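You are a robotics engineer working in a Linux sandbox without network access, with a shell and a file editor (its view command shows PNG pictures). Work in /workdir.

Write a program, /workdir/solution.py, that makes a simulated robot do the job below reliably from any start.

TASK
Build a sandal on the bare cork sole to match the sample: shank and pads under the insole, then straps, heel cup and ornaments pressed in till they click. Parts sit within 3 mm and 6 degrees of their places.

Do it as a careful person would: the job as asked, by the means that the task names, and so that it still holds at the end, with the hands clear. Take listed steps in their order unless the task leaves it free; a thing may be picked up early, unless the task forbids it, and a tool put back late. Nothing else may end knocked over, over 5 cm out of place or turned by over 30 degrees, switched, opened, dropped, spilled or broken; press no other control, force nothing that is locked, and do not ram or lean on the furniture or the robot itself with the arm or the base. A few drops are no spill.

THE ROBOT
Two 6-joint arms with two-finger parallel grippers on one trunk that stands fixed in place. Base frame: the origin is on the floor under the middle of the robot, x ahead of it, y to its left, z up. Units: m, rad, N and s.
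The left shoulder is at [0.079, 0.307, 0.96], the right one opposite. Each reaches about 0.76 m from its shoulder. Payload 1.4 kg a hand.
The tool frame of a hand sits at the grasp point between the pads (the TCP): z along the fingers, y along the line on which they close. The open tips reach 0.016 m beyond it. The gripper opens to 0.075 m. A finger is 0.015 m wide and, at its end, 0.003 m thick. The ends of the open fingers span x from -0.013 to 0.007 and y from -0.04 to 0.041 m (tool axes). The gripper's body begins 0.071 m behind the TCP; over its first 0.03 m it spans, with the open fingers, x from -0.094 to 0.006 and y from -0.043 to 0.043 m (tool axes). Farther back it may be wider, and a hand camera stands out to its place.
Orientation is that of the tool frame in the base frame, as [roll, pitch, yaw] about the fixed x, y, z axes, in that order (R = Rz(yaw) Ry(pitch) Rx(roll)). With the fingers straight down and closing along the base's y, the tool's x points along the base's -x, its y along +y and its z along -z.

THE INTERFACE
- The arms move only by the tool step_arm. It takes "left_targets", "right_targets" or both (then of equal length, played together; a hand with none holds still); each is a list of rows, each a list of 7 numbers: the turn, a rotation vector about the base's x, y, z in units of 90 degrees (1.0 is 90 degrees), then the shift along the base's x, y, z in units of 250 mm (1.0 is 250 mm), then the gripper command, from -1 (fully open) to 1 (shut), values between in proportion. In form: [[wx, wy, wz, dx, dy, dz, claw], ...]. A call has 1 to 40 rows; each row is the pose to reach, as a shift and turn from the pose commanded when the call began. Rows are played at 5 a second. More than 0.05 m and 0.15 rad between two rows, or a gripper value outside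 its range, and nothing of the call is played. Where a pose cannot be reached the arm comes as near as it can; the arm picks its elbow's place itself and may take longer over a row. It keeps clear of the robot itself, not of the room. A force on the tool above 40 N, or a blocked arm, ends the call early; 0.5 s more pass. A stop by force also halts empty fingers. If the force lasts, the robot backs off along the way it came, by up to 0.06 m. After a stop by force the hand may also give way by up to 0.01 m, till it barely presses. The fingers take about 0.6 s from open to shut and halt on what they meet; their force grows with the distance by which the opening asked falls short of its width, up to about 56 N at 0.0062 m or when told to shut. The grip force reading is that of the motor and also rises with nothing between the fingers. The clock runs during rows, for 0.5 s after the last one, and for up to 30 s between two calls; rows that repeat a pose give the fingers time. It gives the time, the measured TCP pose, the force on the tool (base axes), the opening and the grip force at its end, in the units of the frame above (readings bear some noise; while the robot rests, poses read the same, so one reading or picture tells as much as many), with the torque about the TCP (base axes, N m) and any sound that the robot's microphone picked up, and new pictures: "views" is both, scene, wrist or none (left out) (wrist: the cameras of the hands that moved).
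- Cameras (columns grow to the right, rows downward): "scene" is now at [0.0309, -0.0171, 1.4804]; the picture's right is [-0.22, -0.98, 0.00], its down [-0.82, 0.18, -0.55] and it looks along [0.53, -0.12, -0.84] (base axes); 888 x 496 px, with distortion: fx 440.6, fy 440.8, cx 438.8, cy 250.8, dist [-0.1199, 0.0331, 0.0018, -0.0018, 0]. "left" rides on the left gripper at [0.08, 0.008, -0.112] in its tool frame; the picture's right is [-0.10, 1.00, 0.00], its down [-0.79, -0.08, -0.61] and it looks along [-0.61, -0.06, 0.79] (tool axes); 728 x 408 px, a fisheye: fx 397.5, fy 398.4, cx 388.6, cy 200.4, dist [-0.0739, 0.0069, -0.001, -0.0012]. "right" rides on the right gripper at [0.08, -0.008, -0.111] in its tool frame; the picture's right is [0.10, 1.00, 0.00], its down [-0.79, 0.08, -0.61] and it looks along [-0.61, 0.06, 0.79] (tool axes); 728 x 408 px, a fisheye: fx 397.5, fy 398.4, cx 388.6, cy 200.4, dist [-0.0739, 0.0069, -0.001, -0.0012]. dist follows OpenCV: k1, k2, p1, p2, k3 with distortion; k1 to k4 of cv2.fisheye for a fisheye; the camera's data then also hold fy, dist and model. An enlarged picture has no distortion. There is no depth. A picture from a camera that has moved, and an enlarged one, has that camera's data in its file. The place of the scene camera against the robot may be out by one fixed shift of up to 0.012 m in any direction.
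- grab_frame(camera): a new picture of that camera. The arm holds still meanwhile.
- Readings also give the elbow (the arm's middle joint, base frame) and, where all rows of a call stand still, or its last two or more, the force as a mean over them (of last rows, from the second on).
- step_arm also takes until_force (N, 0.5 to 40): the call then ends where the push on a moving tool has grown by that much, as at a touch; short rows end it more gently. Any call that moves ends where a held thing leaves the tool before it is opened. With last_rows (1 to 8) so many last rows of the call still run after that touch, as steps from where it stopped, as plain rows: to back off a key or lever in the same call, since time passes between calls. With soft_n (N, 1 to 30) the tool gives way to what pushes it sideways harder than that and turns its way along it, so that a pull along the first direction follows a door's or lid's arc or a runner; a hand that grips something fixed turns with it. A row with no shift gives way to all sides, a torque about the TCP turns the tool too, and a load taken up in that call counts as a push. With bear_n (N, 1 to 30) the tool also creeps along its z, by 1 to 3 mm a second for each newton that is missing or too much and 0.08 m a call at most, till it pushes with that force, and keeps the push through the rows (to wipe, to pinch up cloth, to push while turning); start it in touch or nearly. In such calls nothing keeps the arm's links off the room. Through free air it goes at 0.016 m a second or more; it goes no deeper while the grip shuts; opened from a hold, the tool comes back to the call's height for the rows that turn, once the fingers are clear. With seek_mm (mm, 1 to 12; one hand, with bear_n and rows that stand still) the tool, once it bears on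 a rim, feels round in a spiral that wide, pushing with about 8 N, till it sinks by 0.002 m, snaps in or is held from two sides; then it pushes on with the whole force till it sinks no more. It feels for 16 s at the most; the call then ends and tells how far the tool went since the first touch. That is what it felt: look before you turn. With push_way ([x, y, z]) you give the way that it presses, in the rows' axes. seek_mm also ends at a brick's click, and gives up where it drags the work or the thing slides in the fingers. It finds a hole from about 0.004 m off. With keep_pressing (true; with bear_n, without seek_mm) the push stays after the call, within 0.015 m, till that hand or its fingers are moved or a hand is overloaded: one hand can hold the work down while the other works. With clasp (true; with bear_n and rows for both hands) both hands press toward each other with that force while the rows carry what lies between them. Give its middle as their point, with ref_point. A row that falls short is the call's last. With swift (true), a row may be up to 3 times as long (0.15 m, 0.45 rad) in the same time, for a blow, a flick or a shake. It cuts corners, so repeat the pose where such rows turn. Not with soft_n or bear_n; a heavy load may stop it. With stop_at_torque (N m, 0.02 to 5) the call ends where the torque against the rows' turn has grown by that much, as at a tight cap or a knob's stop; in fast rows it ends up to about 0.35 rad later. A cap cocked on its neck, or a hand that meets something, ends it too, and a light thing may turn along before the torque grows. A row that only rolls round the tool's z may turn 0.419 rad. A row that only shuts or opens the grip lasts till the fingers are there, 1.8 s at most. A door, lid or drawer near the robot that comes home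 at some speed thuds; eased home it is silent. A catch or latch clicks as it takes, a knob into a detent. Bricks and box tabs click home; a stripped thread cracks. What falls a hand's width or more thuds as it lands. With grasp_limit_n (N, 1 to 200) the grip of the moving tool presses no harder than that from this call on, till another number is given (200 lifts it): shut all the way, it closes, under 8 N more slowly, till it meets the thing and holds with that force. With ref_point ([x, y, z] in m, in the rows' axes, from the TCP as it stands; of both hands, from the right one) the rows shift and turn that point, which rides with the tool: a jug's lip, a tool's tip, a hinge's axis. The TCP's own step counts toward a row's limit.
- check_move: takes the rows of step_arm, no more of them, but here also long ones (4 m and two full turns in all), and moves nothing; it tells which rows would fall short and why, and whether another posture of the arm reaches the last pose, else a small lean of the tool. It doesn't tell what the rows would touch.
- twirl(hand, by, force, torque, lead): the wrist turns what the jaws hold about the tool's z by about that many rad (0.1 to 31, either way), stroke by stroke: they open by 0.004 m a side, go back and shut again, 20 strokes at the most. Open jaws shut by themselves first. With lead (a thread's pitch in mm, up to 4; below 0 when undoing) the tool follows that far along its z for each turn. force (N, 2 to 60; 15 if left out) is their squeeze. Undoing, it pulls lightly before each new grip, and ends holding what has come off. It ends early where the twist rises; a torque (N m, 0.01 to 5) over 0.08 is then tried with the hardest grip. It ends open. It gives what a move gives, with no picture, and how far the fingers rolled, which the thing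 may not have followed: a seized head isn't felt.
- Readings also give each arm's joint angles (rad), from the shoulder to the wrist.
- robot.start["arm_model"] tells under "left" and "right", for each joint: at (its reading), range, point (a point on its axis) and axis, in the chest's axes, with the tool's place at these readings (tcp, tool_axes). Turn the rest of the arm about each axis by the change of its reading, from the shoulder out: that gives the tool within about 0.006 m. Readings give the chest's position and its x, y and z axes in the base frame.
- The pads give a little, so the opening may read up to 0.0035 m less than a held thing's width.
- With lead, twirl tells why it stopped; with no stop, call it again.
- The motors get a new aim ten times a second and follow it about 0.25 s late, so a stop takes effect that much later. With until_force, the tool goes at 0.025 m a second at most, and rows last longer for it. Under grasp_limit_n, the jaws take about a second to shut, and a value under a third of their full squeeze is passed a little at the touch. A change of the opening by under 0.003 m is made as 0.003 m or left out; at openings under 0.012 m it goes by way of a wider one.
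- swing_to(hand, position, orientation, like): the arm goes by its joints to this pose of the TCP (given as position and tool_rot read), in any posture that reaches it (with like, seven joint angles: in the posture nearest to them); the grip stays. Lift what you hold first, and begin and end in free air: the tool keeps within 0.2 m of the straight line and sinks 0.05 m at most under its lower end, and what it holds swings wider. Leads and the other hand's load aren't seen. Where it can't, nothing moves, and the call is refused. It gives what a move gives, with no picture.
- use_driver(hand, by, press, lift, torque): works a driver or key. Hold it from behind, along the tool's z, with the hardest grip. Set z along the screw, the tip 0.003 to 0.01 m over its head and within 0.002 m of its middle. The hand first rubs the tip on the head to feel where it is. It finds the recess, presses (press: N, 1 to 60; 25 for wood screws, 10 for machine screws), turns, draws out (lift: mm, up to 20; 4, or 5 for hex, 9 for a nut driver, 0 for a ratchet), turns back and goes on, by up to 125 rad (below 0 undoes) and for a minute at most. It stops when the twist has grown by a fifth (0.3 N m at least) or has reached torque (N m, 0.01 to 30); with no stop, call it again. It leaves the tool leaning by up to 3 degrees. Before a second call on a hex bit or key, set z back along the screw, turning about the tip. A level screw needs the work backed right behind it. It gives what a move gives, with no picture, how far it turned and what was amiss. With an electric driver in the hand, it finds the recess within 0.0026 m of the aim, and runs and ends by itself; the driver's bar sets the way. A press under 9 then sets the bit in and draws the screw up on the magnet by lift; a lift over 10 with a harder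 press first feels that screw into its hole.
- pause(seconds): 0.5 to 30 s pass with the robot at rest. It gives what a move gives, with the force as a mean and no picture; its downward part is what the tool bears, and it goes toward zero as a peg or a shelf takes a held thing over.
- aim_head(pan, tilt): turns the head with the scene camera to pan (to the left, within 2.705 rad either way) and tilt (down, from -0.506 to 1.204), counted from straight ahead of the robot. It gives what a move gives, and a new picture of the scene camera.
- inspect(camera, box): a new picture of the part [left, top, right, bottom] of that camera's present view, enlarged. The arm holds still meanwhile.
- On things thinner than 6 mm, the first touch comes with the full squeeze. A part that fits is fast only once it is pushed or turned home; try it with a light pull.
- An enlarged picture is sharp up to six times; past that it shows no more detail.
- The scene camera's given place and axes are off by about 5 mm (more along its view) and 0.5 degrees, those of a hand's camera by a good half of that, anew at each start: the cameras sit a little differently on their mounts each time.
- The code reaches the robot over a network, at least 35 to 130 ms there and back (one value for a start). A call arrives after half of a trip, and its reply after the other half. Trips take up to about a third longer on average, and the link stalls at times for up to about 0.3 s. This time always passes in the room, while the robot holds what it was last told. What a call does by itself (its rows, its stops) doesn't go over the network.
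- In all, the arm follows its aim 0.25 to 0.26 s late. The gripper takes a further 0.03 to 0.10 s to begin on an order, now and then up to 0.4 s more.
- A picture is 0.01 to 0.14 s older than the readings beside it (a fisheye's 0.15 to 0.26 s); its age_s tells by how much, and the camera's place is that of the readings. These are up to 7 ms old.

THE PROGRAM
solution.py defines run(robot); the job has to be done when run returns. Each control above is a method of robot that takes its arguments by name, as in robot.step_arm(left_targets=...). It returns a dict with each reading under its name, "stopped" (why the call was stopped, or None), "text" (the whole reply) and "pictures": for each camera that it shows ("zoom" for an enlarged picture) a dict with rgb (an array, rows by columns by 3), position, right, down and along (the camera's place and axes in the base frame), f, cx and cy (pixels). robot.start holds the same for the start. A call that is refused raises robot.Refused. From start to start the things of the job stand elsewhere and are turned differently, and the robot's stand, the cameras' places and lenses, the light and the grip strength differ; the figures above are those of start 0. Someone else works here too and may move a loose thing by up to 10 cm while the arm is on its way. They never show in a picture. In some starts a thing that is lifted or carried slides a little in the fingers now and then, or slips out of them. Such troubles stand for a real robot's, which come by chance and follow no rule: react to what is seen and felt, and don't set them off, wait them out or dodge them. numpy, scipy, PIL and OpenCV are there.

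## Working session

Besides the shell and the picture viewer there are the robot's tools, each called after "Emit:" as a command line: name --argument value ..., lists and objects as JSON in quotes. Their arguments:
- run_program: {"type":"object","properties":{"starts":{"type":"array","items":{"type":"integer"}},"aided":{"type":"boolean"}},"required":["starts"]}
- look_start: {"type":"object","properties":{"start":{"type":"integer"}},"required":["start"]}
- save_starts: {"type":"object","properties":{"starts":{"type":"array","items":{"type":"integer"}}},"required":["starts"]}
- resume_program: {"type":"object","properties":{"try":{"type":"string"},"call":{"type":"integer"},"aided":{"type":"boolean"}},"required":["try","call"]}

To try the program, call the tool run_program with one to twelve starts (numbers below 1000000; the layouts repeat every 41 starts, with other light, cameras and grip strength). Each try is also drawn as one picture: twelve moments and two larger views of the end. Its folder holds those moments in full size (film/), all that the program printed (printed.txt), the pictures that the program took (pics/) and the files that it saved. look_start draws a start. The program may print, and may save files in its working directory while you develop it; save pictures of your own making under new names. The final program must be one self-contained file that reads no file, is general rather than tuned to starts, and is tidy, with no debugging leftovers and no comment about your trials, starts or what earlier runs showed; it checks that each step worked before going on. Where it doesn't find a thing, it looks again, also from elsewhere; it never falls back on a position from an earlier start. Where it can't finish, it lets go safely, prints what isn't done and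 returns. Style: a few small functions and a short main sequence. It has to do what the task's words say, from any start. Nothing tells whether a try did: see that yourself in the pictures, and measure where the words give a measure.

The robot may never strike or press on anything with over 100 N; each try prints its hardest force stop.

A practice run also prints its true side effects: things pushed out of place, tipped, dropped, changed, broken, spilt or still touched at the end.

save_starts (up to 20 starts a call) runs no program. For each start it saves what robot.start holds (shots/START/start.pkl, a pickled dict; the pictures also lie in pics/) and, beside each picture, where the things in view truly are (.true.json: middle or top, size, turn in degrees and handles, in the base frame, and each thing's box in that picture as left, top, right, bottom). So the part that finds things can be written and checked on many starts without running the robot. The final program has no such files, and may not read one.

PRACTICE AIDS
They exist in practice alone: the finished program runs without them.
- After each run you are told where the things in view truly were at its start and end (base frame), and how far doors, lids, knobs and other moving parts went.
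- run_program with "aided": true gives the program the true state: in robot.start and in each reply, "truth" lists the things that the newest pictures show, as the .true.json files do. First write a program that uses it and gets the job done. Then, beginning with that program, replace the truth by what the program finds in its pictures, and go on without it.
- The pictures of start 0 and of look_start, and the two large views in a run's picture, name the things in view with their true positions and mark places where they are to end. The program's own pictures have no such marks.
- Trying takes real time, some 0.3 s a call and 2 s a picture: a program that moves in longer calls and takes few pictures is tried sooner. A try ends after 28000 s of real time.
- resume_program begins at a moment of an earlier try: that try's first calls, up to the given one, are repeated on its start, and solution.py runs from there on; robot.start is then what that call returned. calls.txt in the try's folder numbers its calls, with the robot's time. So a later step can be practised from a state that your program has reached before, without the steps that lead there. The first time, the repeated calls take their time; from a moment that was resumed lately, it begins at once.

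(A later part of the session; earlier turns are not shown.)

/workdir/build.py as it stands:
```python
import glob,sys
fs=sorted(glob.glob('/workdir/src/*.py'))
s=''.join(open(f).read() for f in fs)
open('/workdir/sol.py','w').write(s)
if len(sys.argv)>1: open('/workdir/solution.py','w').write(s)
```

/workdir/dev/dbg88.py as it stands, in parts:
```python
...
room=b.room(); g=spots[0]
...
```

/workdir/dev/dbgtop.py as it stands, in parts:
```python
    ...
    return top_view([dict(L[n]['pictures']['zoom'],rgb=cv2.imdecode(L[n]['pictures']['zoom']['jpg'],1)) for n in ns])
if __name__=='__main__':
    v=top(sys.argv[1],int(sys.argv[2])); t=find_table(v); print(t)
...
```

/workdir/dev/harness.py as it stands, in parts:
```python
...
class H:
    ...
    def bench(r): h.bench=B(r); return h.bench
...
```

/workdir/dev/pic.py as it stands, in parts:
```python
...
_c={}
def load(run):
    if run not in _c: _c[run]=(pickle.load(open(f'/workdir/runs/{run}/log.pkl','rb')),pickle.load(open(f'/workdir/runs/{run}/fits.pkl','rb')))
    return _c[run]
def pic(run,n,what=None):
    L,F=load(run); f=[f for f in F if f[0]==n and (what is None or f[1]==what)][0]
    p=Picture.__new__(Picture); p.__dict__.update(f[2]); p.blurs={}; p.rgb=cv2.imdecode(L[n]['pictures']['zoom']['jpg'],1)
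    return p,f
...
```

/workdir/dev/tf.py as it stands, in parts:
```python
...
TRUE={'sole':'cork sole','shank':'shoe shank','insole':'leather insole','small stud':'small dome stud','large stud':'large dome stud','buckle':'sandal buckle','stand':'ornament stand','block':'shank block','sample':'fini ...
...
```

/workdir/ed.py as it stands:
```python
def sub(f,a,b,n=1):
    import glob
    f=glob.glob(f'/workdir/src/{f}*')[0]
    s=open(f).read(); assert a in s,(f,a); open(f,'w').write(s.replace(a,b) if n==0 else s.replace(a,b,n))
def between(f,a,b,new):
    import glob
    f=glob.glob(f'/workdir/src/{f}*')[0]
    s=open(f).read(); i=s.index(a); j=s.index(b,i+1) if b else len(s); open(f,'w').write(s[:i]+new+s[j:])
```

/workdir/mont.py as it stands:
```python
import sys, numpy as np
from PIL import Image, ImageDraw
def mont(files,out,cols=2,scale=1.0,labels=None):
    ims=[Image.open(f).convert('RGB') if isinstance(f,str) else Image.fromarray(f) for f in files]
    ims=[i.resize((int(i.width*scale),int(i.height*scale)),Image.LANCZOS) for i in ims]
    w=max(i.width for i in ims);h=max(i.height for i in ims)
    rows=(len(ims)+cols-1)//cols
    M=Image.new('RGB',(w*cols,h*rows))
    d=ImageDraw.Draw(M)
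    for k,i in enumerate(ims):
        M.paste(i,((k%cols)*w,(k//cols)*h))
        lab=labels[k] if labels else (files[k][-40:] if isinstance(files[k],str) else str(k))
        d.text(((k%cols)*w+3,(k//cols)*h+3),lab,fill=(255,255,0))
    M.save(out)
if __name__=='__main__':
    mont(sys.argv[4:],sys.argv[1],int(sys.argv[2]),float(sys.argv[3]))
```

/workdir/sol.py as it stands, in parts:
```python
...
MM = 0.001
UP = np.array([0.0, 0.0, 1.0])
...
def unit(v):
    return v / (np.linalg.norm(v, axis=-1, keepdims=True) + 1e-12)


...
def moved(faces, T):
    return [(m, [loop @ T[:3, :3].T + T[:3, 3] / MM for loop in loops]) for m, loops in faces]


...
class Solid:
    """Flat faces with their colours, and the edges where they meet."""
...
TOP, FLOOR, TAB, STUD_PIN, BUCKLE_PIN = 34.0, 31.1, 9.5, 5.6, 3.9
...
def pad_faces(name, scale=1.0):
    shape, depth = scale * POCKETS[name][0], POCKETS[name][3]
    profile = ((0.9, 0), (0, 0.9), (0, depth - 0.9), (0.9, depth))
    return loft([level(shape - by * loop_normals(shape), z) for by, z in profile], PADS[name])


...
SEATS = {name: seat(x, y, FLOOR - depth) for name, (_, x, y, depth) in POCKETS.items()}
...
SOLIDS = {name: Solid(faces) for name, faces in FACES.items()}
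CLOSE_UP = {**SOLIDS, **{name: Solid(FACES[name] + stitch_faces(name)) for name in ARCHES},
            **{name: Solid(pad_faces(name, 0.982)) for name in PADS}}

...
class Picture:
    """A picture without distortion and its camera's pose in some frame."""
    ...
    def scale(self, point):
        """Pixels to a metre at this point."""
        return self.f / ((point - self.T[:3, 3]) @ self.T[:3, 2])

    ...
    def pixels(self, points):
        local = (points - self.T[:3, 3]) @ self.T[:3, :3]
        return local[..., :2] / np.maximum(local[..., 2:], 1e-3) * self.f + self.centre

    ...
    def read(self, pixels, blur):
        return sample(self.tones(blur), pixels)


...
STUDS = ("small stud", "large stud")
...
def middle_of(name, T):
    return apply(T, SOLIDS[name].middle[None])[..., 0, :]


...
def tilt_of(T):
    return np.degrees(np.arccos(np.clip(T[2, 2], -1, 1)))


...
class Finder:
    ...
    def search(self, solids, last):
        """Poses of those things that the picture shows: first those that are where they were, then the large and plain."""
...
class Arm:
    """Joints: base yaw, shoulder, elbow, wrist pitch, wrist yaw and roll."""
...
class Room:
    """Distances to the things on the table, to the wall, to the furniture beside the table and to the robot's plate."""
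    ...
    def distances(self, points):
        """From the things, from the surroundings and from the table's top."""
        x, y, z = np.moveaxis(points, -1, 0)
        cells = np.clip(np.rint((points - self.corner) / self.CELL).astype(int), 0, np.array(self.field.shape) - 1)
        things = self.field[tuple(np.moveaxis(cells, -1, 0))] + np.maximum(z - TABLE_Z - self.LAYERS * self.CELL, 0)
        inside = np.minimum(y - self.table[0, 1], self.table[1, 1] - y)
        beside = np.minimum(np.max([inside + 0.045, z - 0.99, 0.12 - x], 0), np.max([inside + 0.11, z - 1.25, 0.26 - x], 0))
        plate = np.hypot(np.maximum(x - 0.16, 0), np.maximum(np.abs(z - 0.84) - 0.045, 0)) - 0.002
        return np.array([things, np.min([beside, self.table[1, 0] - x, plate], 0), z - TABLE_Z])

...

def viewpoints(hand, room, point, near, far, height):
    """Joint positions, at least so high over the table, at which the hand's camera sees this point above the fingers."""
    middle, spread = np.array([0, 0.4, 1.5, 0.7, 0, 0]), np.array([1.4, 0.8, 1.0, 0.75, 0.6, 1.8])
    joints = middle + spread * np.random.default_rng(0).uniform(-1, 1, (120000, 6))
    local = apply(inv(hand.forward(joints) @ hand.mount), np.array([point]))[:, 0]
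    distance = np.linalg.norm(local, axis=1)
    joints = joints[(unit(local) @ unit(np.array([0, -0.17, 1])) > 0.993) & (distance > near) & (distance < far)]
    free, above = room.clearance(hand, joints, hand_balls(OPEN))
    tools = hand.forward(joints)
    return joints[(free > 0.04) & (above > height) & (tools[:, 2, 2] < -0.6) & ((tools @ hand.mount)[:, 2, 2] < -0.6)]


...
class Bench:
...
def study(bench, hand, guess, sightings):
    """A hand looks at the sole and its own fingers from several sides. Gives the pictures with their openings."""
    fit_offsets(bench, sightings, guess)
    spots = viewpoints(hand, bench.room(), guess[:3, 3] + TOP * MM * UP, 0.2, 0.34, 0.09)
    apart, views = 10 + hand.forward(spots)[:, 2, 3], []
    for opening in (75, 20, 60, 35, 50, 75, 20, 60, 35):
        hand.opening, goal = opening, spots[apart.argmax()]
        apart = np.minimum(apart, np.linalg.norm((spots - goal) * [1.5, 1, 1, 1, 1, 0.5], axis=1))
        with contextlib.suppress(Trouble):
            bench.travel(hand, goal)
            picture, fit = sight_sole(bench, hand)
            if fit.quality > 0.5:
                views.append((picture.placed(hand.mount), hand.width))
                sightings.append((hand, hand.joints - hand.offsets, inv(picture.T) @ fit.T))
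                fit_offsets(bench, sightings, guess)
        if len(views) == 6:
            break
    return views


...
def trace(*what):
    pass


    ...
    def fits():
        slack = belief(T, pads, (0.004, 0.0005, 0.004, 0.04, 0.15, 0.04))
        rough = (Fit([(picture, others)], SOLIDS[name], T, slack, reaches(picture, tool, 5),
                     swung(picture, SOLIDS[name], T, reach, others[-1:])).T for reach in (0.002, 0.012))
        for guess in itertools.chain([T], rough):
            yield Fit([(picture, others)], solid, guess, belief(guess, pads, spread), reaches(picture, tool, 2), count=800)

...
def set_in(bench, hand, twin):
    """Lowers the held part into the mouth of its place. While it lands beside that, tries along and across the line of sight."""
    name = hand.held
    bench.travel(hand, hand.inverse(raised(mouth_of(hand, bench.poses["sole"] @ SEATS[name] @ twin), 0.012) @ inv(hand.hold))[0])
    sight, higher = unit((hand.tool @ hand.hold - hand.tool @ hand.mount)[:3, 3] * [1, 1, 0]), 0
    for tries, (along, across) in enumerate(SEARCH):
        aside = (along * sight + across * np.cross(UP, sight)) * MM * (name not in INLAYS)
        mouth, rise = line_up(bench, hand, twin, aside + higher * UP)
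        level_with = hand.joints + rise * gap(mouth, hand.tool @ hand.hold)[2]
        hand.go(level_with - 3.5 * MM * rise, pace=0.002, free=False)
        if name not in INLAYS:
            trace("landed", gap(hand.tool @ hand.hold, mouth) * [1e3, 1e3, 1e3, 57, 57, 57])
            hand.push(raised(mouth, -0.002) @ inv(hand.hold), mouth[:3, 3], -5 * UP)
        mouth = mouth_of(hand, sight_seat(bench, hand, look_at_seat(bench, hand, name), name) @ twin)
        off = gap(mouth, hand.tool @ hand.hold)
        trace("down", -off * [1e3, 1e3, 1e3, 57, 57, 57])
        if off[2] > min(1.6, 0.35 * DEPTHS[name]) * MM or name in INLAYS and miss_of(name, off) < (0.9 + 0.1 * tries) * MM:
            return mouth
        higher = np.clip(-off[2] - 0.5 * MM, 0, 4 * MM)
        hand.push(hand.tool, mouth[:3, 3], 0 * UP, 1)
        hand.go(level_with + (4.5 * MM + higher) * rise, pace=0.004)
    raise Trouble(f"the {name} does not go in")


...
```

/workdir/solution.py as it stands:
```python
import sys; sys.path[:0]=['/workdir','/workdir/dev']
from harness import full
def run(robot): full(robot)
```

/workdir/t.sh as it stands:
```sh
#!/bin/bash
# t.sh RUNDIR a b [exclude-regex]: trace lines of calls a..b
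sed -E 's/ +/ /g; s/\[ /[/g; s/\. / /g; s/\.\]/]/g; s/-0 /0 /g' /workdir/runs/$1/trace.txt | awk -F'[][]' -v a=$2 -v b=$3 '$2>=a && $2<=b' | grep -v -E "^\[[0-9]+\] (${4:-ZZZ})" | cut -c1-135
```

```bash
cd /workdir && python3 - <<'E'
from ed import *
sub('60','''np.max([inside + 0.11, z - 1.25, 0.26 - x], 0))''','''
                            np.max([inside + 0.11, z - 1.25, self.table[0, 0] + 0.07 - x], 0))''')
sub('60','0.12 - x], 0), \n','0.12 - x], 0),\n')
sub('60','def viewpoints(hand, room, point, near, far, height):','def viewpoints(hand, room, point, near, far, height, aside=0.12):')
sub('60','> 0.993) & (distance > near)','> np.cos(aside)) & (distance > near)')
sub('70','''    spots = viewpoints(hand, bench.room(), guess[:3, 3] + TOP * MM * UP, 0.2, 0.34, 0.09)
''','''    for far, aside in ((0.34, 0.12), (0.38, 0.2), (0.5, 0.25)):
        spots = viewpoints(hand, bench.room(), guess[:3, 3] + TOP * MM * UP, 0.2, far, 0.09, aside)
        if len(spots) > 20:
            break
''')
E
python3 build.py; cd dev; cat > vp.py <<'E'
from pic import *
seen=set()
for d in sorted(glob.glob('/workdir/runs/0[5-7]*'))[::-1]:
    k=int(d.split('start')[1])%41; f=sorted(glob.glob(d+'/state*.pkl'),key=lambda s:int(s.split('state')[-1][:-4]))
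    if k in seen or not f: continue
    st=pickle.load(open(f[0],'rb'))
    if st['built']: continue
    seen.add(k); room=Room(st['table'],[(SOLIDS[n],T) for n,T in st['poses'].items()]); out=[]
    for d in st['hands']:
        h=Arm(d['side']); h.mount=d['mount']
        out.append([len(viewpoints(h,room,st['poses']['sole'][:3,3]+TOP*MM*UP,.2,far,.09,a)) for far,a in ((.34,.12),(.38,.2),(.5,.25))])
    if min(out[0][0],out[1][0])<40: print(k,st['poses']['sole'][:2,3],out)
E
python3 vp.py; python3 dbg88.py | sed -n 5,10p
```

```text
13 [0.453 0.009] [[44, 172, 576], [39, 156, 508]]
11 [ 0.473 -0.092] [[28, 110, 369], [45, 187, 566]]
10 [ 0.364 -0.075] [[39, 160, 506], [81, 283, 712]]
5 [ 0.473 -0.093] [[30, 114, 374], [49, 193, 568]]
3 [0.479 0.167] [[63, 265, 699], [12, 65, 238]]
27 [0.516 0.221] [[59, 230, 643], [2, 28, 130]]
20 [0.549 0.009] [[21, 106, 417], [28, 107, 358]]
17 [0.381 0.193] [[83, 385, 772], [16, 96, 336]]
9 [0.537 0.033] [[27, 119, 460], [27, 101, 352]]
7 [0.48  0.107] [[42, 211, 624], [18, 76, 319]]
4 [0.47 0.12] [[48, 232, 658], [19, 83, 319]]
0 [ 0.573 -0.143] [[11, 37, 156], [35, 156, 464]]
8 [ 0.365 -0.126] [[34, 143, 444], [90, 301, 720]]
29 [0.515 0.039] [[37, 137, 503], [22, 101, 396]]
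28 [0.429 0.083] [[47, 230, 662], [32, 131, 443]]
26 [0.43  0.106] [[47, 228, 722], [26, 117, 416]]
23 [ 0.42  -0.086] [[35, 143, 449], [62, 240, 651]]
19 [0.391 0.11 ] [[72, 323, 741], [36, 143, 476]]
15 [0.372 0.104] [[82, 324, 737], [35, 149, 496]]
6 [0.482 0.269] [[51, 271, 671], [3, 24, 125]]
16 [0.362 0.07 ] [[77, 292, 679], [39, 157, 543]]
1 [ 0.471 -0.051] [[38, 151, 472], [44, 191, 549]]
2
[[ 0.916  1.025  0.686  0.928 -0.091 -1.025]
 [ 0.924  0.976  1.026  0.507 -0.062  1.778]]
3
4
[[0.3  ]
```

```bash
cd /workdir && cat dev/lean.py; python3 dev/lean.py 075 | grep "so far" | head -3; for x in "85 455 476" "92 440 490" "94 535 557"; do set -- $x; echo == $1; ./t.sh 075_start$1 $2 $3 "sole|carrier|at grasp|evenness|felt|large|buckle|stand|small stud|scan|sign" | tail -22; done
```

```text
import sys,glob,pickle
std=set("stopped text time_s truth pictures call args n wall heard".split())
for d in sorted(sum((glob.glob(f'/workdir/runs/{p}*') for p in sys.argv[1:]),[])):
    try: L=pickle.load(open(d+'/log.pkl','rb'))
    except Exception: continue
    out=[]
    for e in L[1:]:
        for k in e:
            if k in std or k.startswith(('left_','right_','chest','head pan')) or 'joints allow' in k or 'times; it' in k: continue
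            out.append(f"{e['n']}: {k}: {str(e[k])[:70]}")
        if e.get('stopped'): out.append(f"{e['n']}: STOP {e['stopped'][:60]}")
        if e.get('heard') and e['heard']!='snap': out.append(f"{e['n']}: HEARD {e['heard']}")
    print('==',d.split('/')[-1],len(out)); [print('  ',o) for o in out[:7]]
   678: stops so far: 1
   679: stops so far: 1
   680: stops so far: 1
== 85
[461] gripped small stud 13.0 14.00000013051193 26.8
[463] hold small stud r q 0.93 n 473 [-0.8 -0.5 0.3 -4.4 5.7 -0.4]
[465] hold small stud r q 0.87 n 488 [3.5 2 -1.7 2.9 -6.1 -1 ]
[466] hold small stud r q 0.88 n 466 [-2.8 -1.8 1.6 -2.2 3.2 0.1]
[466] aim [2 2.6 -9.4 -0.5 2.8 2.4] miss 5.9 tilt 3.0 TRUE [-3.8 -3 10.8] yaw -27.0 tilt 1
[468] hold small stud r q 0.92 n 476 [3.4 2.7 -2.7 0.4 0.6 -0.1]
[468] aim [-0.6 -0.1 -2.1 0.1 0.1 0 ] miss 0.3 tilt 0.3 TRUE [0.2 0 3.8] yaw -24.0 tilt 2
[469] landed [-1.4 -1.2 -2.1 -0.6 0.2 0 ]
[471] down [-0.7 -1.4 -2.4 -0.3 0.1 0 ] TRUE [-1.8 -2 -0.2] yaw -24.0 tilt 5
[475] home 0.09549647314161692
[475] part small stud r q 0.10 n 331 [0.1 -0.1 0 1.3 0.2 0 ]
[475] TROUBLE the small stud is not at its place
== 92
[454] aim [-1.4 -1.3 -4 -0.1 0.6 0.3] miss 0.3 tilt 0.4 TRUE [1.1 -0.8 8.8] yaw 61.0 tilt 18
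[455] landed [-2.3 -1.4 -4.3 -0.8 0.8 -0.3]
[457] down [-2.1 1.3 -5.4 -0.1 0.8 0.1] TRUE [-1.9 -0.8 -0.2] yaw 61.0 tilt 20
[461] home 0.38345410628019316
[461] part small stud r q 0.38 n 342 [0.1 0.2 0.1 0.1 2.5 0.4]
[461] TROUBLE the small stud is not at its place
[464] sample r q 0.96 n 66 [-4 1.1 -0.4 0.4 -0.3 0.7]
[466] sample r q 0.93 n 74 [-3.2 -0.5 -1.5 -0.2 0 0.1]
[471] gripped small stud 12.7 14.00000013051193 26.8
[473] hold small stud r q 0.94 n 458 [0.9 0.7 0.4 2 -0.4 -1.7]
[475] hold small stud r q 0.92 n 449 [0.9 -0.2 -0.5 0.2 0.8 0 ]
[475] aim [2.2 2.6 -9.8 -0.2 0 -0.2] miss 8.1 tilt 0.5 TRUE [-4.9 -1.8 11.8] yaw 43.0 tilt 2
[477] hold small stud r q 0.95 n 449 [1.1 -0.3 -0.7 -0.1 -0.2 0 ]
[477] aim [0.2 0.4 -3 -0.3 0.1 0.2] miss 1.9 tilt 0.2 TRUE [-2.9 1.2 4.8] yaw 43.0 tilt 2
[479] hold small stud r q 0.94 n 448 [1.1 -0.2 -0.6 0 0.1 0 ]
[479] aim [-1.2 -1 -3.3 -0.5 0.4 -0.3] miss 0.2 tilt 0.2 TRUE [-1.9 2.2 4.8] yaw 43.0 tilt 2
[480] landed [-1.1 -0.7 -1.8 0 0.4 0.4]
[482] down [-2.5 -0.9 -2.5 0.1 0.5 0.3] TRUE [-4.9 0.2 -0.2] yaw 43.0 tilt 2
[486] home 0.06474820143884892
[486] part small stud r q 0.06 n 344 [0 0 0 -0.3 -0.6 0 ]
[486] TROUBLE the small stud is not at its place
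[488] sample r q 0.96 n 73 [-3.7 -0.2 -0.7 0.1 -0.1 0.4]
== 94
[538] gripped small stud 12.5 14.00000013051193 25.9
[540] hold small stud r q 0.96 n 488 [-0.8 0.8 -1.3 4.4 0.7 0.3]
[543] hold small stud r q 0.92 n 494 [3.4 4.2 -2.8 2.1 -1.7 -0.2]
[543] aim [-1 2.6 -8.4 -0.3 -0.1 0.4] miss 5.1 tilt 0.8 TRUE [0.4 -3.5 9.8] yaw -84.0 tilt 0
[545] hold small stud r q 0.93 n 495 [3.7 4.5 -3.1 2.4 -1.8 -0.1]
[545] aim [0 -1.2 -3.7 -0.3 0.4 -0.2] miss 1.1 tilt 0.2 TRUE [-1.6 0.5 4.8] yaw -84.0 tilt 1
[547] hold small stud r q 0.92 n 493 [3.7 4.4 -3 2.3 -1.7 0 ]
[547] aim [-0.7 -2.1 -4.1 -0.5 0.6 0.1] miss 1.0 tilt 0.3 TRUE [-0.6 0.5 5.8] yaw -84.0 tilt 1
[549] hold small stud r q 0.93 n 493 [3.3 3.9 -2.8 1.2 -0.9 -0.3]
[549] aim [-1.4 -1.5 -4.1 -0.4 0.7 0.5] miss 0.3 tilt 0.3 TRUE [0.4 0.5 5.8] yaw -84.0 tilt 1
[550] landed [-0.5 -0.3 -1.5 -0.2 -0.1 -0.4]
[552] down [-0.7 -0.4 -1.7 -0.2 -0.1 -0.1] TRUE [-1.6 -1.5 -0.2] yaw -84.0 tilt 1
[556] home 0.04944765912677539
[556] part small stud r q 0.05 n 344 [0 0 -0.1 0.4 -0.8 0 ]
[556] TROUBLE the small stud is not at its place
```

```bash
cd /workdir && cat > dev/downs.py <<'E'
import glob,re,sys,numpy as np
np.set_printoptions(precision=1,suppress=True)
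D={}
for d in sorted(sum((glob.glob(f'/workdir/runs/{p}*') for p in sys.argv[2:]),[])):
    cur=None; aim=None
    try: T=open(d+'/trace.txt').read().split('\n')
    except Exception: continue
    for l in T:
        m=re.search(r'gripped (\D+) \d',l)
        if m: cur=m[1]
        if ('] aim' in l or '] down' in l) and 'TRUE' in l:
            v=[np.array(x.split(),float) for x in re.findall(r'\[([-\d. ]+)\]',l)[1:]]
            if '] aim' in l: aim=(-v[0][:3],v[1])
            else: D.setdefault(cur,[]).append((d.split('/')[-1],aim,(v[0][:3],v[1]),l.split('tilt')[-1]))
for name in sys.argv[1].split(','):
    rows=D[name]; print(name,len(rows))
    e=np.array([r[1][1][2]-r[1][0][2] for r in rows]); print(' aim z err mean %.1f sd %.1f'%(e.mean(),e.std()))
    for lab,sel in (('in',lambda t:t<-1.4),('out',lambda t:t>=-1.4)):
        print(' ',lab,'est z:',' '.join(f'{x:.1f}' for x in sorted(r[2][0][2] for r in rows if sel(r[2][1][2]))))
        print(' ',lab,'true z:',np.array(sorted(r[2][1][2] for r in rows if sel(r[2][1][2])))[::4])
E
python3 dev/downs.py "small stud,large stud,buckle" 058 059 060 063 075
```

```text
small stud 37
 aim z err mean 1.5 sd 1.2
  in est z: -8.4 -6.0 -5.8 -5.7 -5.6 -5.6 -5.5 -5.4 -5.4 -5.3 -5.3 -5.2 -5.1 -5.1 -5.1 -4.9 -4.9 -4.8 -4.8 -4.8 -4.5 -4.4 -4.4 -4.1 -4.1 -3.6
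  in true z: [-4.2 -4.2 -4.2 -4.2 -4.2 -4.2 -3.2]
  out est z: -5.4 -3.8 -3.5 -2.8 -2.6 -2.5 -2.4 -2.3 -1.8 -1.7 0.4
  out true z: [-1.2 -0.2 -0.2]
large stud 36
 aim z err mean 1.1 sd 0.7
  in est z: -5.9 -5.7 -5.4 -5.3 -5.2 -5.2 -5.1 -5.0 -5.0 -5.0 -4.8 -4.8 -4.8 -4.7 -4.6 -4.6 -4.6 -4.6 -4.5 -4.4 -4.3 -4.2 -4.2 -4.1 -4.1 -4.1 -3.3
  in true z: [-4.2 -4.2 -4.2 -4.2 -4.2 -4.2 -3.2]
  out est z: -2.2 -2.2 -2.0 -1.8 -1.8 -1.6 -1.4 -1.1 -1.1
  out true z: [-1.2 -0.2 -0.2]
buckle 33
 aim z err mean 0.9 sd 0.3
  in est z: -3.2 -3.1 -3.0 -3.0 -3.0 -2.9 -2.9 -2.9 -2.9 -2.9 -2.9 -2.8 -2.8 -2.8 -2.8 -2.8 -2.7 -2.7 -2.7 -2.7 -2.6 -2.6 -2.5 -2.4 -2.3 -2.3
  in true z: [-1.8 -1.8 -1.8 -1.8 -1.8 -1.8 -1.8]
  out est z: -2.1 -2.0 -1.8 -1.4 -1.3 -0.8 -0.2
  out true z: [-0.8 -0.8]
```

```bash
cd /workdir && cat > dev/aimbias.py <<'E'
from pic import *
import re,os
np.set_printoptions(precision=1,suppress=True)
D={};B={}
for d in sorted(sum((glob.glob(f'/workdir/runs/{p}*') for p in sys.argv[1:]),[])):
    try: T=open(d+'/trace.txt').read().split('\n'); F=pickle.load(open(d+'/fits.pkl','rb'))
    except Exception: continue
    cur=None; rows={}
    for l in T:
        m=re.search(r'gripped (\D+) \d',l)
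        if m: cur=m[1]
        if 'TRUE' not in l: continue
        v=[np.array(x.split(),float) for x in re.findall(r'\[([-\d. ]+)\]',l)[1:]]; n=int(l[1:l.index(']')])
        if '] aim' in l: aim=(n,-v[0][:3],v[1])
        if '] down' in l:
            f=[f for f in F if f[0]==aim[0] and f[1]=='sole'][0]; ray=unit((f[3]@SEATS[cur])[:3,3]-f[2]['T'][:3,3]); h=unit(ray*[1,1,0])
            rows.setdefault(cur,[]).append((aim[2]-aim[1],h,ray[2],n))
        m=re.search(r'BUILT (\D+) TRUE',l)
        if m:
            for e,h,rz,n in rows.get(m[1],[])[:1]:
                e=e-v[0]; D.setdefault(m[1],[]).append([e@h,np.cross(h,e)[2],e[2],np.degrees(np.arcsin(rz))])
for k,v in D.items():
    v=np.array(v); print(f'{k:13s}',len(v),'along,across,z,ray',np.median(v,0),'sd',1.48*np.median(abs(v-np.median(v,0)),0),v.std(0))
E
cd dev; python3 aimbias.py 058 059 060 063 075
```

```text
shank         38 along,across,z,ray [ -0.   -0.    0.4 -52. ] sd [ 0.5  0.5  0.6 13.5] [ 1.9  0.6  1.2 14.7]
heel pad      37 along,across,z,ray [  0.   -0.1   0.9 -50. ] sd [ 1.2  0.4  0.6 15.6] [ 1.3  0.6  0.7 15.7]
forefoot pad  37 along,across,z,ray [  0.2  -0.    0.8 -46.1] sd [ 0.8  0.6  0.4 12.4] [ 0.7  0.5  0.4 11.5]
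insole        34 along,across,z,ray [  0.2   0.    5.5 -52.2] sd [ 0.6  0.6  0.7 11.9] [ 0.7  0.7  1.7 12. ]
toe strap     34 along,across,z,ray [  0.3   0.1  -0.1 -56.6] sd [ 0.6  0.6  0.4 11. ] [0.6 0.5 0.4 6.5]
wide strap    34 along,across,z,ray [  0.    0.   -0.2 -60.4] sd [0.5 0.4 0.4 3.8] [0.5 0.5 0.4 6.3]
instep strap  34 along,across,z,ray [  0.4   0.2   0.2 -62.8] sd [0.8 0.6 0.7 6.7] [0.9 0.5 0.8 6.4]
heel cup      32 along,across,z,ray [ -0.   -0.1   0.2 -61.7] sd [0.7 0.8 0.7 9.6] [0.8 1.  0.9 8.6]
small stud    32 along,across,z,ray [ -0.4  -0.1   0.8 -49.8] sd [ 0.8  0.4  0.7 11.8] [ 0.9  0.4  1.3 14.6]
buckle        30 along,across,z,ray [  0.2  -0.1  -0.2 -41.5] sd [0.4 0.4 0.4 4.2] [0.4 0.5 0.3 7.9]
large stud    30 along,across,z,ray [ -0.6   0.2   0.4 -53.3] sd [ 1.   0.6  0.8 14.4] [ 0.9  0.6  0.7 17.8]
```

```bash
cd /workdir && python3 - <<'E'
from ed import *
sub('20','''            **{name: Solid(pad_faces(name, 0.982)) for name in PADS}}''','''            **{name: Solid(pad_faces(name, 0.982)) for name in PADS},
            **{name: Solid(moved(FACES[name], 0.994 * np.eye(4))) for name in ("small stud", "large stud")}}''')
sub('85','''        if off[2] > min(1.6, 0.35 * DEPTHS[name]) * MM or name''','''        if off[2] > (3 if name in STUDS else min(1.6, 0.35 * DEPTHS[name])) * MM or name''')
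E
./t.sh 075_start93 615 762 "sole|carrier|at grasp|evenness|felt|buckle|stand|small stud|sign|sample|hold|aim|landed" | head -50;  ./t.sh 075_start94 375 500 "sole|carrier|evenness|felt|buckle|stand|small stud|large|sign|sample|aim|landed" | head -70
```

```text
[621] gripped large stud 20.400000000000002 22.000000130503928 26.4
[630] down [-5.3 0.8 -2.2 -0.1 0.7 0.2] TRUE [-6.9 0.8 -0.2] yaw 81.0 tilt 3
[634] home 0.25160075329566856
[634] part large stud r q 0.25 n 369 [0 0 -0.1 0 -0.7 0.1]
[634] TROUBLE the large stud is not at its place
[637] scan [45.7 -7.4 74 ] {'large stud': array([312., -88., 747])}
[639] large stud r q 0.92 n 421 [1.5 0.7 -0.9 -22.5 -29.2 -102.5]
[641] large stud r q 0.94 n 388 [0.5 0.7 -0.6 0 0.2 0.3]
[649] gripped large stud 20.7 22.000000130503928 26.4
[664] down [-0.5 -0.1 -2.2 0.3 0.9 0 ] TRUE [-0.9 -0.2 -0.2] yaw -10.0 tilt 179
[668] home 0.4120879120879121
[668] part large stud r q 0.89 n 387 [-0.6 0.6 4.8 1.1 0.7 1.3]
[668] unseated 1.7891889576719409 TRUE [-0.9 -0.2 5.4] yaw -10.0 tilt 179
[671] over [0.2 -0.9 6.3 -2.4 1.2 -3.9] [0 0 -1]
[673] pressed 12 [2.2 -1.5 2.1 -0.1 -0.4 0.2] [-0.5, -0.7, 11.1] 0 TRUE [0.1 0.8 5.4] yaw -9.0 tilt 171
[674] pressed 19 [1.4 -1.3 0.7 -0.2 -0.5 0.2] [1.2, -0.5, 19.9] 0 TRUE [-0.9 0.8 5.4] yaw -9.0 tilt 169
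[675] pressed 24 [-0.7 -1.9 -1.7 -0.4 0 0.1] [0.3, -0.8, 22.5] 0 TRUE [-0.9 -0.2 5.4] yaw -9.0 tilt 169
[676] pressed 28 [-1.7 -2.7 -5 -0.6 0.5 0.1] [0.0, -0.4, 27.1] 0 TRUE [-0.9 -0.2 4.4] yaw -9.0 tilt 169
[677] pressed 32 [-2.5 -3.1 -7.4 -0.8 0.8 0.1] [0.4, -0.2, 28.0] 0 TRUE [-0.9 -0.2 4.4] yaw -9.0 tilt 169
[679] pressed 35 [1.9 3.4 5 1.4 -0.4 0 ] [1.3, 1.1, 1.2] 0 TRUE [-1.9 -0.2 5.4] yaw -9.0 tilt 171
[682] home 0.573502722323049
[682] part large stud r q 0.92 n 375 [-2.7 0 4.4 -1.5 5.9 0.5]
[682] unseated 2.8804891384545495 TRUE [-1.9 -0.2 5.4] yaw -8.0 tilt 173
[685] over [2.8 0.1 7.9 3 -5.2 -0.5] [0 0 -1]
[687] pressed 12 [4.1 -0.9 -4.9 -0.2 -0.6 -0.2] [-0.7, -0.6, 8.0] 0 TRUE [-2.9 -0.2 5.4] yaw -4.0 tilt 154
[688] pressed 19 [7.9 -2.1 -12.4 -0.7 -1.5 -0.2] [2.0, 0.3, 13.0] 0 TRUE [-71.9 1.8 -94.6] yaw 27.0 tilt 31
[689] pressed 24 [7.6 -1.9 -13.4 -0.9 -1.1 -0.2] [-0.5, 1.4, 18.3] 0 TRUE [-71.9 1.8 -94.6] yaw 27.0 tilt 31
[690] pressed 28 [5.6 -2.2 -15.5 -1 -0.9 -0.1] [1.1, 0.1, 20.6] 0 TRUE [-71.9 1.8 -94.6] yaw 27.0 tilt 31
[691] pressed 32 [5.2 -2.4 -16 -1.1 -0.8 -0.1] [1.2, 1.0, 25.4] 0 TRUE [-71.9 1.8 -94.6] yaw 27.0 tilt 31
[692] pressed 35 [4.2 -2.9 -20.6 -1.3 -0.4 -0.1] [0.7, 1.8, 25.6] 0 TRUE [-71.9 1.8 -94.6] yaw 27.0 tilt 31
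[695] home 0.07729897823189694
[695] part large stud r q 0.08 n 343 [-0.1 0.1 -0.1 0.6 -0.5 0.1]
[695] TROUBLE the large stud is not at its place
[697] scan [45.5 -7.5 74 ] {'large stud': array([384., -73., 747])}
[700] large stud r q 0.86 n 377 [-0.2 2.8 0.3 1.8 0.1 -0.1]
[702] large stud r q 0.64 n 374 [-0.8 0.2 -0.8 -0.1 0.9 0.5]
[710] gripped large stud 20.7 22.000000130503928 25.9
[714] TROUBLE it slipped out of the fingers
[720] scan [36.7 -10.8 74 ] {'large stud': array([368., -102., 748])}
[722] large stud r q 0.99 n 384 [-2.4 1.1 0.7 -0.7 1.8 -0.9]
[724] large stud r q 0.69 n 379 [-1.7 -0.4 -2.1 0.7 0.7 -0.4]
[732] gripped large stud 20.400000000000002 22.000000130503928 31.4
[748] down [-1 -0.4 -4.1 0.3 1.8 0 ] TRUE [-0.9 -0.2 -4.2] yaw -12.0 tilt 3
[752] home 0.7898876404494382
[752] part large stud r q 0.87 n 375 [-1.9 -0.4 1 0.1 -2.8 -2.4]
[752] unseated 1.488625894339174 TRUE [0.1 -0.2 1.4] yaw -12.0 tilt 0
[755] over [-0.1 0.7 7.4 4.1 -3 -2.9] [-0.3 0 -0.9]
[757] pressed 12 [-1.4 0 -1.7 0 0.1 0.2] [-0.3, 0.3, 10.3] 0 TRUE [0.1 -0.2 1.4] yaw -12.0 tilt 0
[758] pressed 19 [-3.3 -0.1 -4.1 -0.1 0.7 0.2] [-0.1, 1.0, 16.3] 1 TRUE [0.1 -0.2 0.4] yaw -12.0 tilt 0
[760] BUILT large stud TRUE [0.1 -0.2 0.4] yaw -12.0 tilt 0
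[375] pressed 12 [-0.2 0.5 -0.7 -0.1 0.1 -0.2] [0.1, 0.4, 11.5] 0 TRUE [0.4 0.8 0.8] yaw 0.0 tilt 2
[376] pressed 19 [-0.8 1 -2.1 -0.1 0.1 -0.1] [0.0, 0.3, 17.6] 0 TRUE [0.4 0.8 0.8] yaw 0.0 tilt 2
[377] pressed 24 [-1.9 -0.8 -4 -0.3 0.3 -0.2] [0.0, -1.7, 17.9] 1 TRUE [0.4 0.8 -0.2] yaw 0.0 tilt 0
[381] BUILT instep strap TRUE [0.4 0.8 -0.2] yaw 0.0 tilt 0
[381] CHECKPOINT instep strap t 718.5 wall 747
[383] heel cup r q 0.90 n 444 [4.7 1.8 -2.2 -0.8 0.4 0.6]
[385] heel cup r q 0.82 n 452 [-0.5 0.6 0.3 0.4 -0.3 -0.2]
[386] at grasp [-1.3 -0.6 -4.1 -0.3 11.9 -0.8]
[387] at grasp [2.5 -0.5 0.9 0.1 -12.9 0.4]
[388] at grasp [2 0.8 3.1 0.4 -5.7 1.4]
[389] at grasp [-1.4 0.6 -0.1 -0.3 2.7 1.4]
[390] gripped heel cup 3.0 68.13250205314193 31.1
[390] TROUBLE the fingers missed the heel cup
[400] scan [53.6 -29.7 74 ] {'heel cup': array([533., -261., 760])}
[403] heel cup r q 0.95 n 446 [1.4 2.3 -3.3 -0.7 0.4 -0.6]
[405] heel cup r q 0.81 n 446 [-0.9 1 1.1 0.3 -0.2 0 ]
[406] at grasp [2.4 -1.2 0.7 -2.2 -5.2 -4.6]
[407] at grasp [0 -0.3 0.5 1.6 0.5 1.7]
[408] gripped heel cup 66.9 68.16774303298914 30.2
[410] hold heel cup r q 0.85 n 687 [-0.6 0 0.3 0.3 -0.1 -0.3]
[412] hold heel cup r q 0.88 n 687 [0 0 0 0 0 0.1]
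[413] put down [-1.7 -0.3 -1.9 -0.8 3.4 1.5]
[418] heel cup r q 0.96 n 452 [0.9 -3.6 1.1 -0.8 0.6 0.1]
[420] heel cup r q 0.91 n 458 [-1.5 -0.3 0 0.1 0.5 0 ]
[421] at grasp [3.1 0.7 0.7 1.1 -8.1 -1.3]
[422] at grasp [0.2 0.3 0 1.3 0.7 -0.7]
[423] gripped heel cup 66.9 68.13250205314193 30.6
[425] hold heel cup r q 0.92 n 704 [0 -0.2 0.5 0.3 -0.1 -0.1]
[427] hold heel cup r q 0.89 n 700 [0 0.2 0 0 -0.1 0.2]
[428] put down [0.9 -2.8 -0.3 -7 -9.2 -0.2]
[433] heel cup r q 0.91 n 436 [0.6 -1.2 -2.9 0.2 -0.1 0.1]
[435] heel cup r q 0.86 n 440 [-0.5 -1 0.9 -0.3 0.1 -0.8]
[436] at grasp [3.9 -1 0.4 -2.4 -4.6 -1.4]
[437] at grasp [2.3 -0.1 1.5 4.9 -7.4 0.3]
[438] at grasp [-0.4 -1.2 0.2 -4.8 0.4 2.5]
[439] gripped heel cup 59.7 62.15145061522714 25.7
[441] hold heel cup r q 0.89 n 702 [0.4 0.1 0.6 -0.2 0 -0.3]
[443] hold heel cup r q 0.88 n 699 [0 0.2 0.1 0.1 0 0.3]
[445] hold heel cup r q 0.87 n 704 [0 0.1 0.1 0 -0.1 0.1]
[447] hold heel cup r q 0.85 n 699 [-0.1 0.3 -0.3 0.5 0.3 0.2]
[449] hold heel cup r q 0.86 n 703 [0.1 -0.3 0.3 -0.4 -0.3 -0.1]
[451] hold heel cup r q 0.85 n 703 [0 -0.1 0.1 -0.1 0 -0.1]
[453] hold heel cup r q 0.85 n 703 [0 0 0 0.1 0 0 ]
[456] down [-0.2 1.4 -5.3 0.5 0.9 0.5] TRUE [0.6 -1.3 -6.6] yaw 0.0 tilt 5
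[458] pressed 12 [-0.1 0.5 2 0.2 0.5 0.3] [2.9, 1.4, 13.1] 0 TRUE [-0.4 -1.3 1.9] yaw 0.0 tilt 5
[459] pressed 19 [-0.9 0.5 0 -0.1 0.2 0.1] [2.2, 1.1, 18.4] 0 TRUE [-0.4 -1.3 1.9] yaw 0.0 tilt 5
[460] pressed 24 [-1.7 -0.6 -1.9 -0.5 0.1 -0.1] [3.2, 1.2, 22.4] 0 TRUE [-0.4 -2.3 1.9] yaw -1.0 tilt 5
[461] pressed 28 [-1.3 -1 -2.9 -0.9 0.2 -0.2] [0.1, 1.8, 25.0] 0 TRUE [-0.4 -2.3 1.9] yaw -1.0 tilt 4
[462] pressed 32 [-2.2 -1.3 -7.6 -1.2 0.5 0.3] [-0.1, 1.3, 27.7] 0 TRUE [-0.4 -1.3 0.9] yaw -1.0 tilt 3
[467] home 0.29105897273303744
[467] part heel cup r q 0.90 n 415 [0.1 1 2.6 -3.2 3 1.8]
[467] unseated 5.650877261465288 TRUE [-0.4 -0.3 1.9] yaw 0.0 tilt 0
[467] TROUBLE the heel cup does not sit right
[469] scan [51.2 -15.7 74 ] {'heel cup': array([508., -140., 769])}
[471] heel cup r q 0.83 n 224 [0.8 15 0.9 3.1 -0.6 -1.6]
[473] heel cup r q 0.68 n 210 [2.6 2.9 2.7 1 0.3 0.3]
[474] at grasp [-8.1 -0.5 -17.6 -4 33.4 -2.9]
[476] TROUBLE it slipped out of the fingers
[478] scan [53.1 -13.3 74 ] {}
[493] heel cup r q 0.48 n 269 [-1.2 6.3 1.9 6.1 -5 -4.9]
[495] heel cup r q 0.55 n 279 [-16.2 -0.2 -1.5 3.5 32.1 -0.7]
[497] heel cup r q 0.82 n 272 [8.3 -0.2 20 -6.9 -34.3 -1.7]
[499] heel cup r q 0.88 n 319 [-9.3 -3.7 4 -3.3 7.3 -1.7]
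```

```bash
cd /workdir && ./t.sh 075_start93 637 668 "sole|carrier|at grasp|felt|buckle|stand|small stud|sign|sample|landed" | head -30; python3 mont.py v/m.png 3 0.5 runs/075_start93/f0639_large_stud.jpg runs/075_start93/f0641_large_stud.jpg runs/075_start93/f0651_hold*.jpg runs/075_start93/f065[3-9]_hold*.jpg runs/075_start93/f0668_part*.jpg | tail -1; ls runs/075_start93/f06[45]*
```

```text
[637] scan [45.7 -7.4 74 ] {'large stud': array([312., -88., 747])}
[639] evenness 0.9197046608214122 0.7674885321100918 1.5022253990173207
[639] large stud r q 0.92 n 421 [1.5 0.7 -0.9 -22.5 -29.2 -102.5]
[641] evenness 0.9361809045226132 0.7632604135451005 12.792520523071293
[641] large stud r q 0.94 n 388 [0.5 0.7 -0.6 0 0.2 0.3]
[649] gripped large stud 20.7 22.000000130503928 26.4
[651] hold large stud r q 0.86 n 535 [-0.2 -0.4 -1.1 -2 -0.6 -0.2]
[653] hold large stud r q 0.83 n 533 [-0.2 0.6 0.7 1.5 0.5 0 ]
[653] aim [2.5 -3.7 -13.2 0.1 0 -1 ] miss 6.0 tilt 1.6 TRUE [-2.9 3.8 14.8] yaw -9.0 tilt 180
[655] hold large stud r q 0.80 n 534 [-0.1 0.4 0.5 0.6 0 0 ]
[655] aim [0.7 2.5 -2.5 0.2 -0.2 0.1] miss 3.1 tilt 0.5 TRUE [-0.9 -2.2 4.8] yaw -10.0 tilt 180
[657] hold large stud r q 0.87 n 533 [-0.1 0.4 0.6 0.9 0 0 ]
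[657] aim [-2.8 -0.4 -3.5 -0.6 0.6 -0.4] miss 1.9 tilt 0.5 TRUE [2.1 0.8 5.8] yaw -10.0 tilt 179
[659] hold large stud r q 0.87 n 533 [-0.3 0.5 0.8 0.9 0.1 0 ]
[659] aim [0.3 -0.6 -3.6 -0.8 0 -0.3] miss 1.3 tilt 0.6 TRUE [-0.9 0.8 5.8] yaw -10.0 tilt 179
[661] hold large stud r q 0.82 n 532 [-0.2 0.5 0.8 0.8 -0.1 0 ]
[661] aim [-1.4 -0.9 -3.5 -0.9 0.4 -0.2] miss 0.7 tilt 0.6 TRUE [1.1 0.8 5.8] yaw -10.0 tilt 179
[664] down [-0.5 -0.1 -2.2 0.3 0.9 0 ] TRUE [-0.9 -0.2 -0.2] yaw -10.0 tilt 179
[668] home 0.4120879120879121
[668] part large stud r q 0.89 n 387 [-0.6 0.6 4.8 1.1 0.7 1.3]
[668] unseated 1.7891889576719409 TRUE [-0.9 -0.2 5.4] yaw -10.0 tilt 179
runs/075_start93/f0641_large_stud.jpg
runs/075_start93/f0651_hold_large_stud.jpg
runs/075_start93/f0653_carrier.jpg
runs/075_start93/f0653_hold_large_stud.jpg
runs/075_start93/f0653_sole.jpg
runs/075_start93/f0655_carrier.jpg
runs/075_start93/f0655_hold_large_stud.jpg
runs/075_start93/f0655_sole.jpg
runs/075_start93/f0657_carrier.jpg
runs/075_start93/f0657_hold_large_stud.jpg
runs/075_start93/f0657_sole.jpg
runs/075_start93/f0659_carrier.jpg
runs/075_start93/f0659_hold_large_stud.jpg
runs/075_start93/f0659_sole.jpg
```

View /workdir/v/m.png

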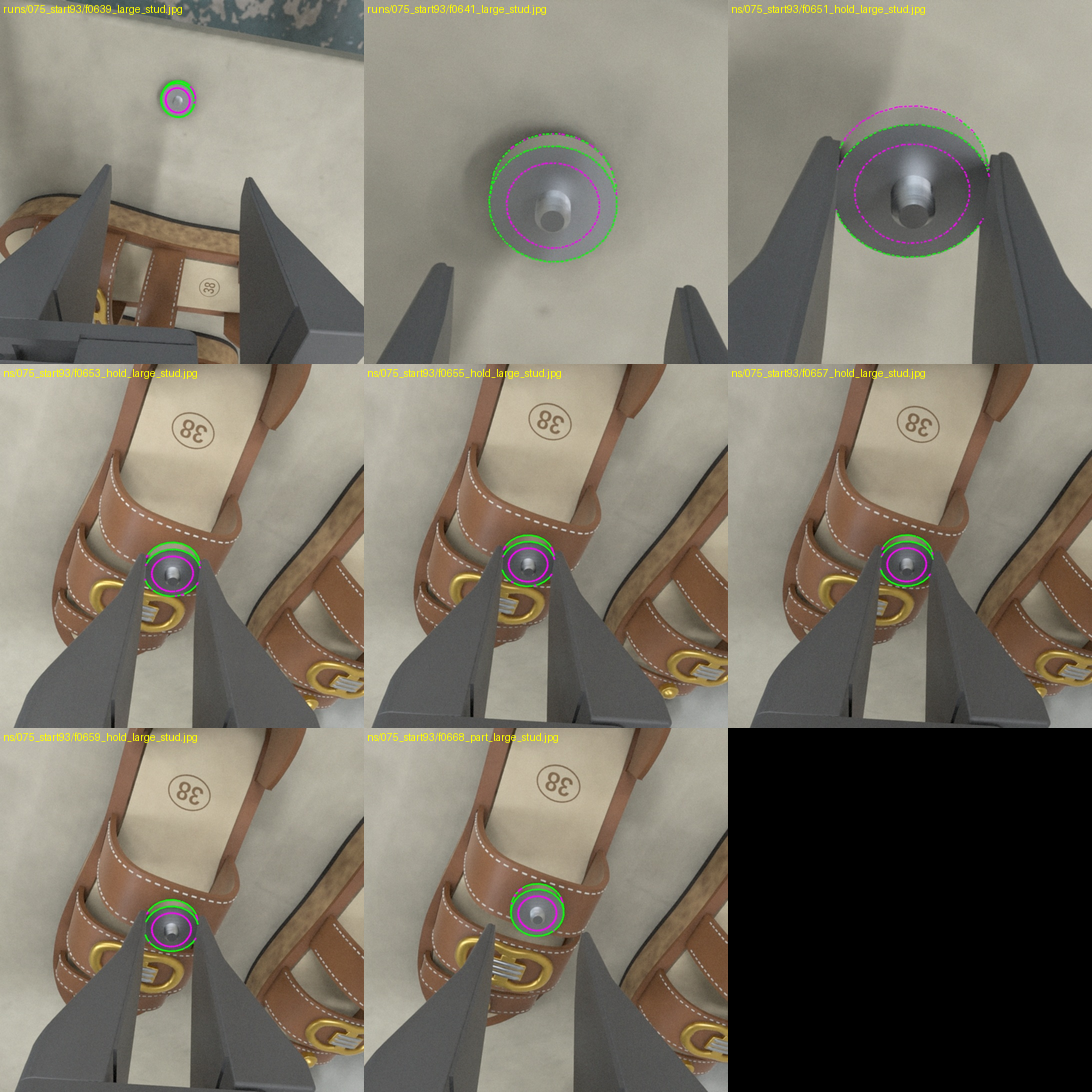

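```bash
cd /workdir/dev && cat > studset.py <<'E'
from pic import *
import os
from tf import TRUE
out=[]
for d in sorted(glob.glob('/workdir/runs/0[4-7]*')):
    run=os.path.basename(d)
    if not os.path.exists(d+'/fits.pkl') or not os.path.exists(d+'/log.pkl'): continue
    try: F=pickle.load(open(d+'/fits.pkl','rb'))
    except Exception: continue
    fs=[f for f in F if f[1] in STUDS and np.linalg.norm(f[3][:3,3]-f[2]['T'][:3,3])<.25]
    if not fs: continue
    L,F=load(run)
    for f in fs:
        tr=[t for t in L[f[0]].get('truth') or [] if t['name'].startswith(TRUE[f[1]])]
        if not tr or np.linalg.norm(np.array(tr[0]['centre'])-middle_of(f[1],f[3]))>.02: continue
        if np.linalg.norm(f[5][:3,3]-f[3][:3,3])>.12: continue
        try: p,_=pic(run,f[0],f[1])
        except Exception: continue
        jpg=L[f[0]]['pictures']['zoom']['jpg']; out.append((run,f,jpg,tr[0]['tilt']))
    sys.modules['pic']._c.clear()
pickle.dump(out,open('/workdir/v/studs.pkl','wb'))
import collections
print(collections.Counter((f[1],int(t//30)*30) for _,f,_,t in out))
E
python3 studset.py
```

```text
Counter({('large stud', 0): 123, ('small stud', 0): 119, ('small stud', 30): 32, ('large stud', 30): 20, ('small stud', 150): 5, ('small stud', 90): 4, ('small stud', 180): 4, ('small stud', 120): 4, ('large stud', 180): 2})
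```

```bash
cd /workdir/dev && cat > studshow.py <<'E'
from pic import *
S=pickle.load(open('/workdir/v/studs.pkl','rb')); rng=np.random.default_rng(1)
def P(f,jpg):
    p=Picture.__new__(Picture); p.__dict__.update(f[2]); p.blurs={}; p.rgb=cv2.imdecode(jpg,1); return p
if __name__=='__main__':
    sel=[s for s in S if s[3]>85]
    for n in STUDS:
        for lo,hi,k in ((0,10,5),(20,60,4)):
            c=[s for s in S if s[1][1]==n and lo<=s[3]<hi]; sel+=[c[i] for i in rng.choice(len(c),k,replace=False)]
    ims=[]
    for run,f,jpg,t in sel:
        p=P(f,jpg); c=p.pixels(middle_of(f[1],f[3])); r=1.5*SOLIDS[f[1]].high[0]*p.scale(f[3][:3,3]); s=80/r
        im=cv2.warpAffine(p.rgb,np.array([[s,0,80-s*c[0]],[0,s,80-s*c[1]]]),(160,160),flags=cv2.INTER_AREA)
        cv2.putText(im,f'{t} e{tilt_of(f[3]):.0f}',(2,12),0,.45,(255,0,0),1); ims.append(im)
    ims+=[0*ims[0]]*(-len(ims)%7)
    cv2.imwrite('/workdir/v/m.png',np.vstack([np.hstack(ims[i:i+7]) for i in range(0,len(ims),7)])[...,::-1])
E
python3 studshow.py
```

```text
(no output)
```

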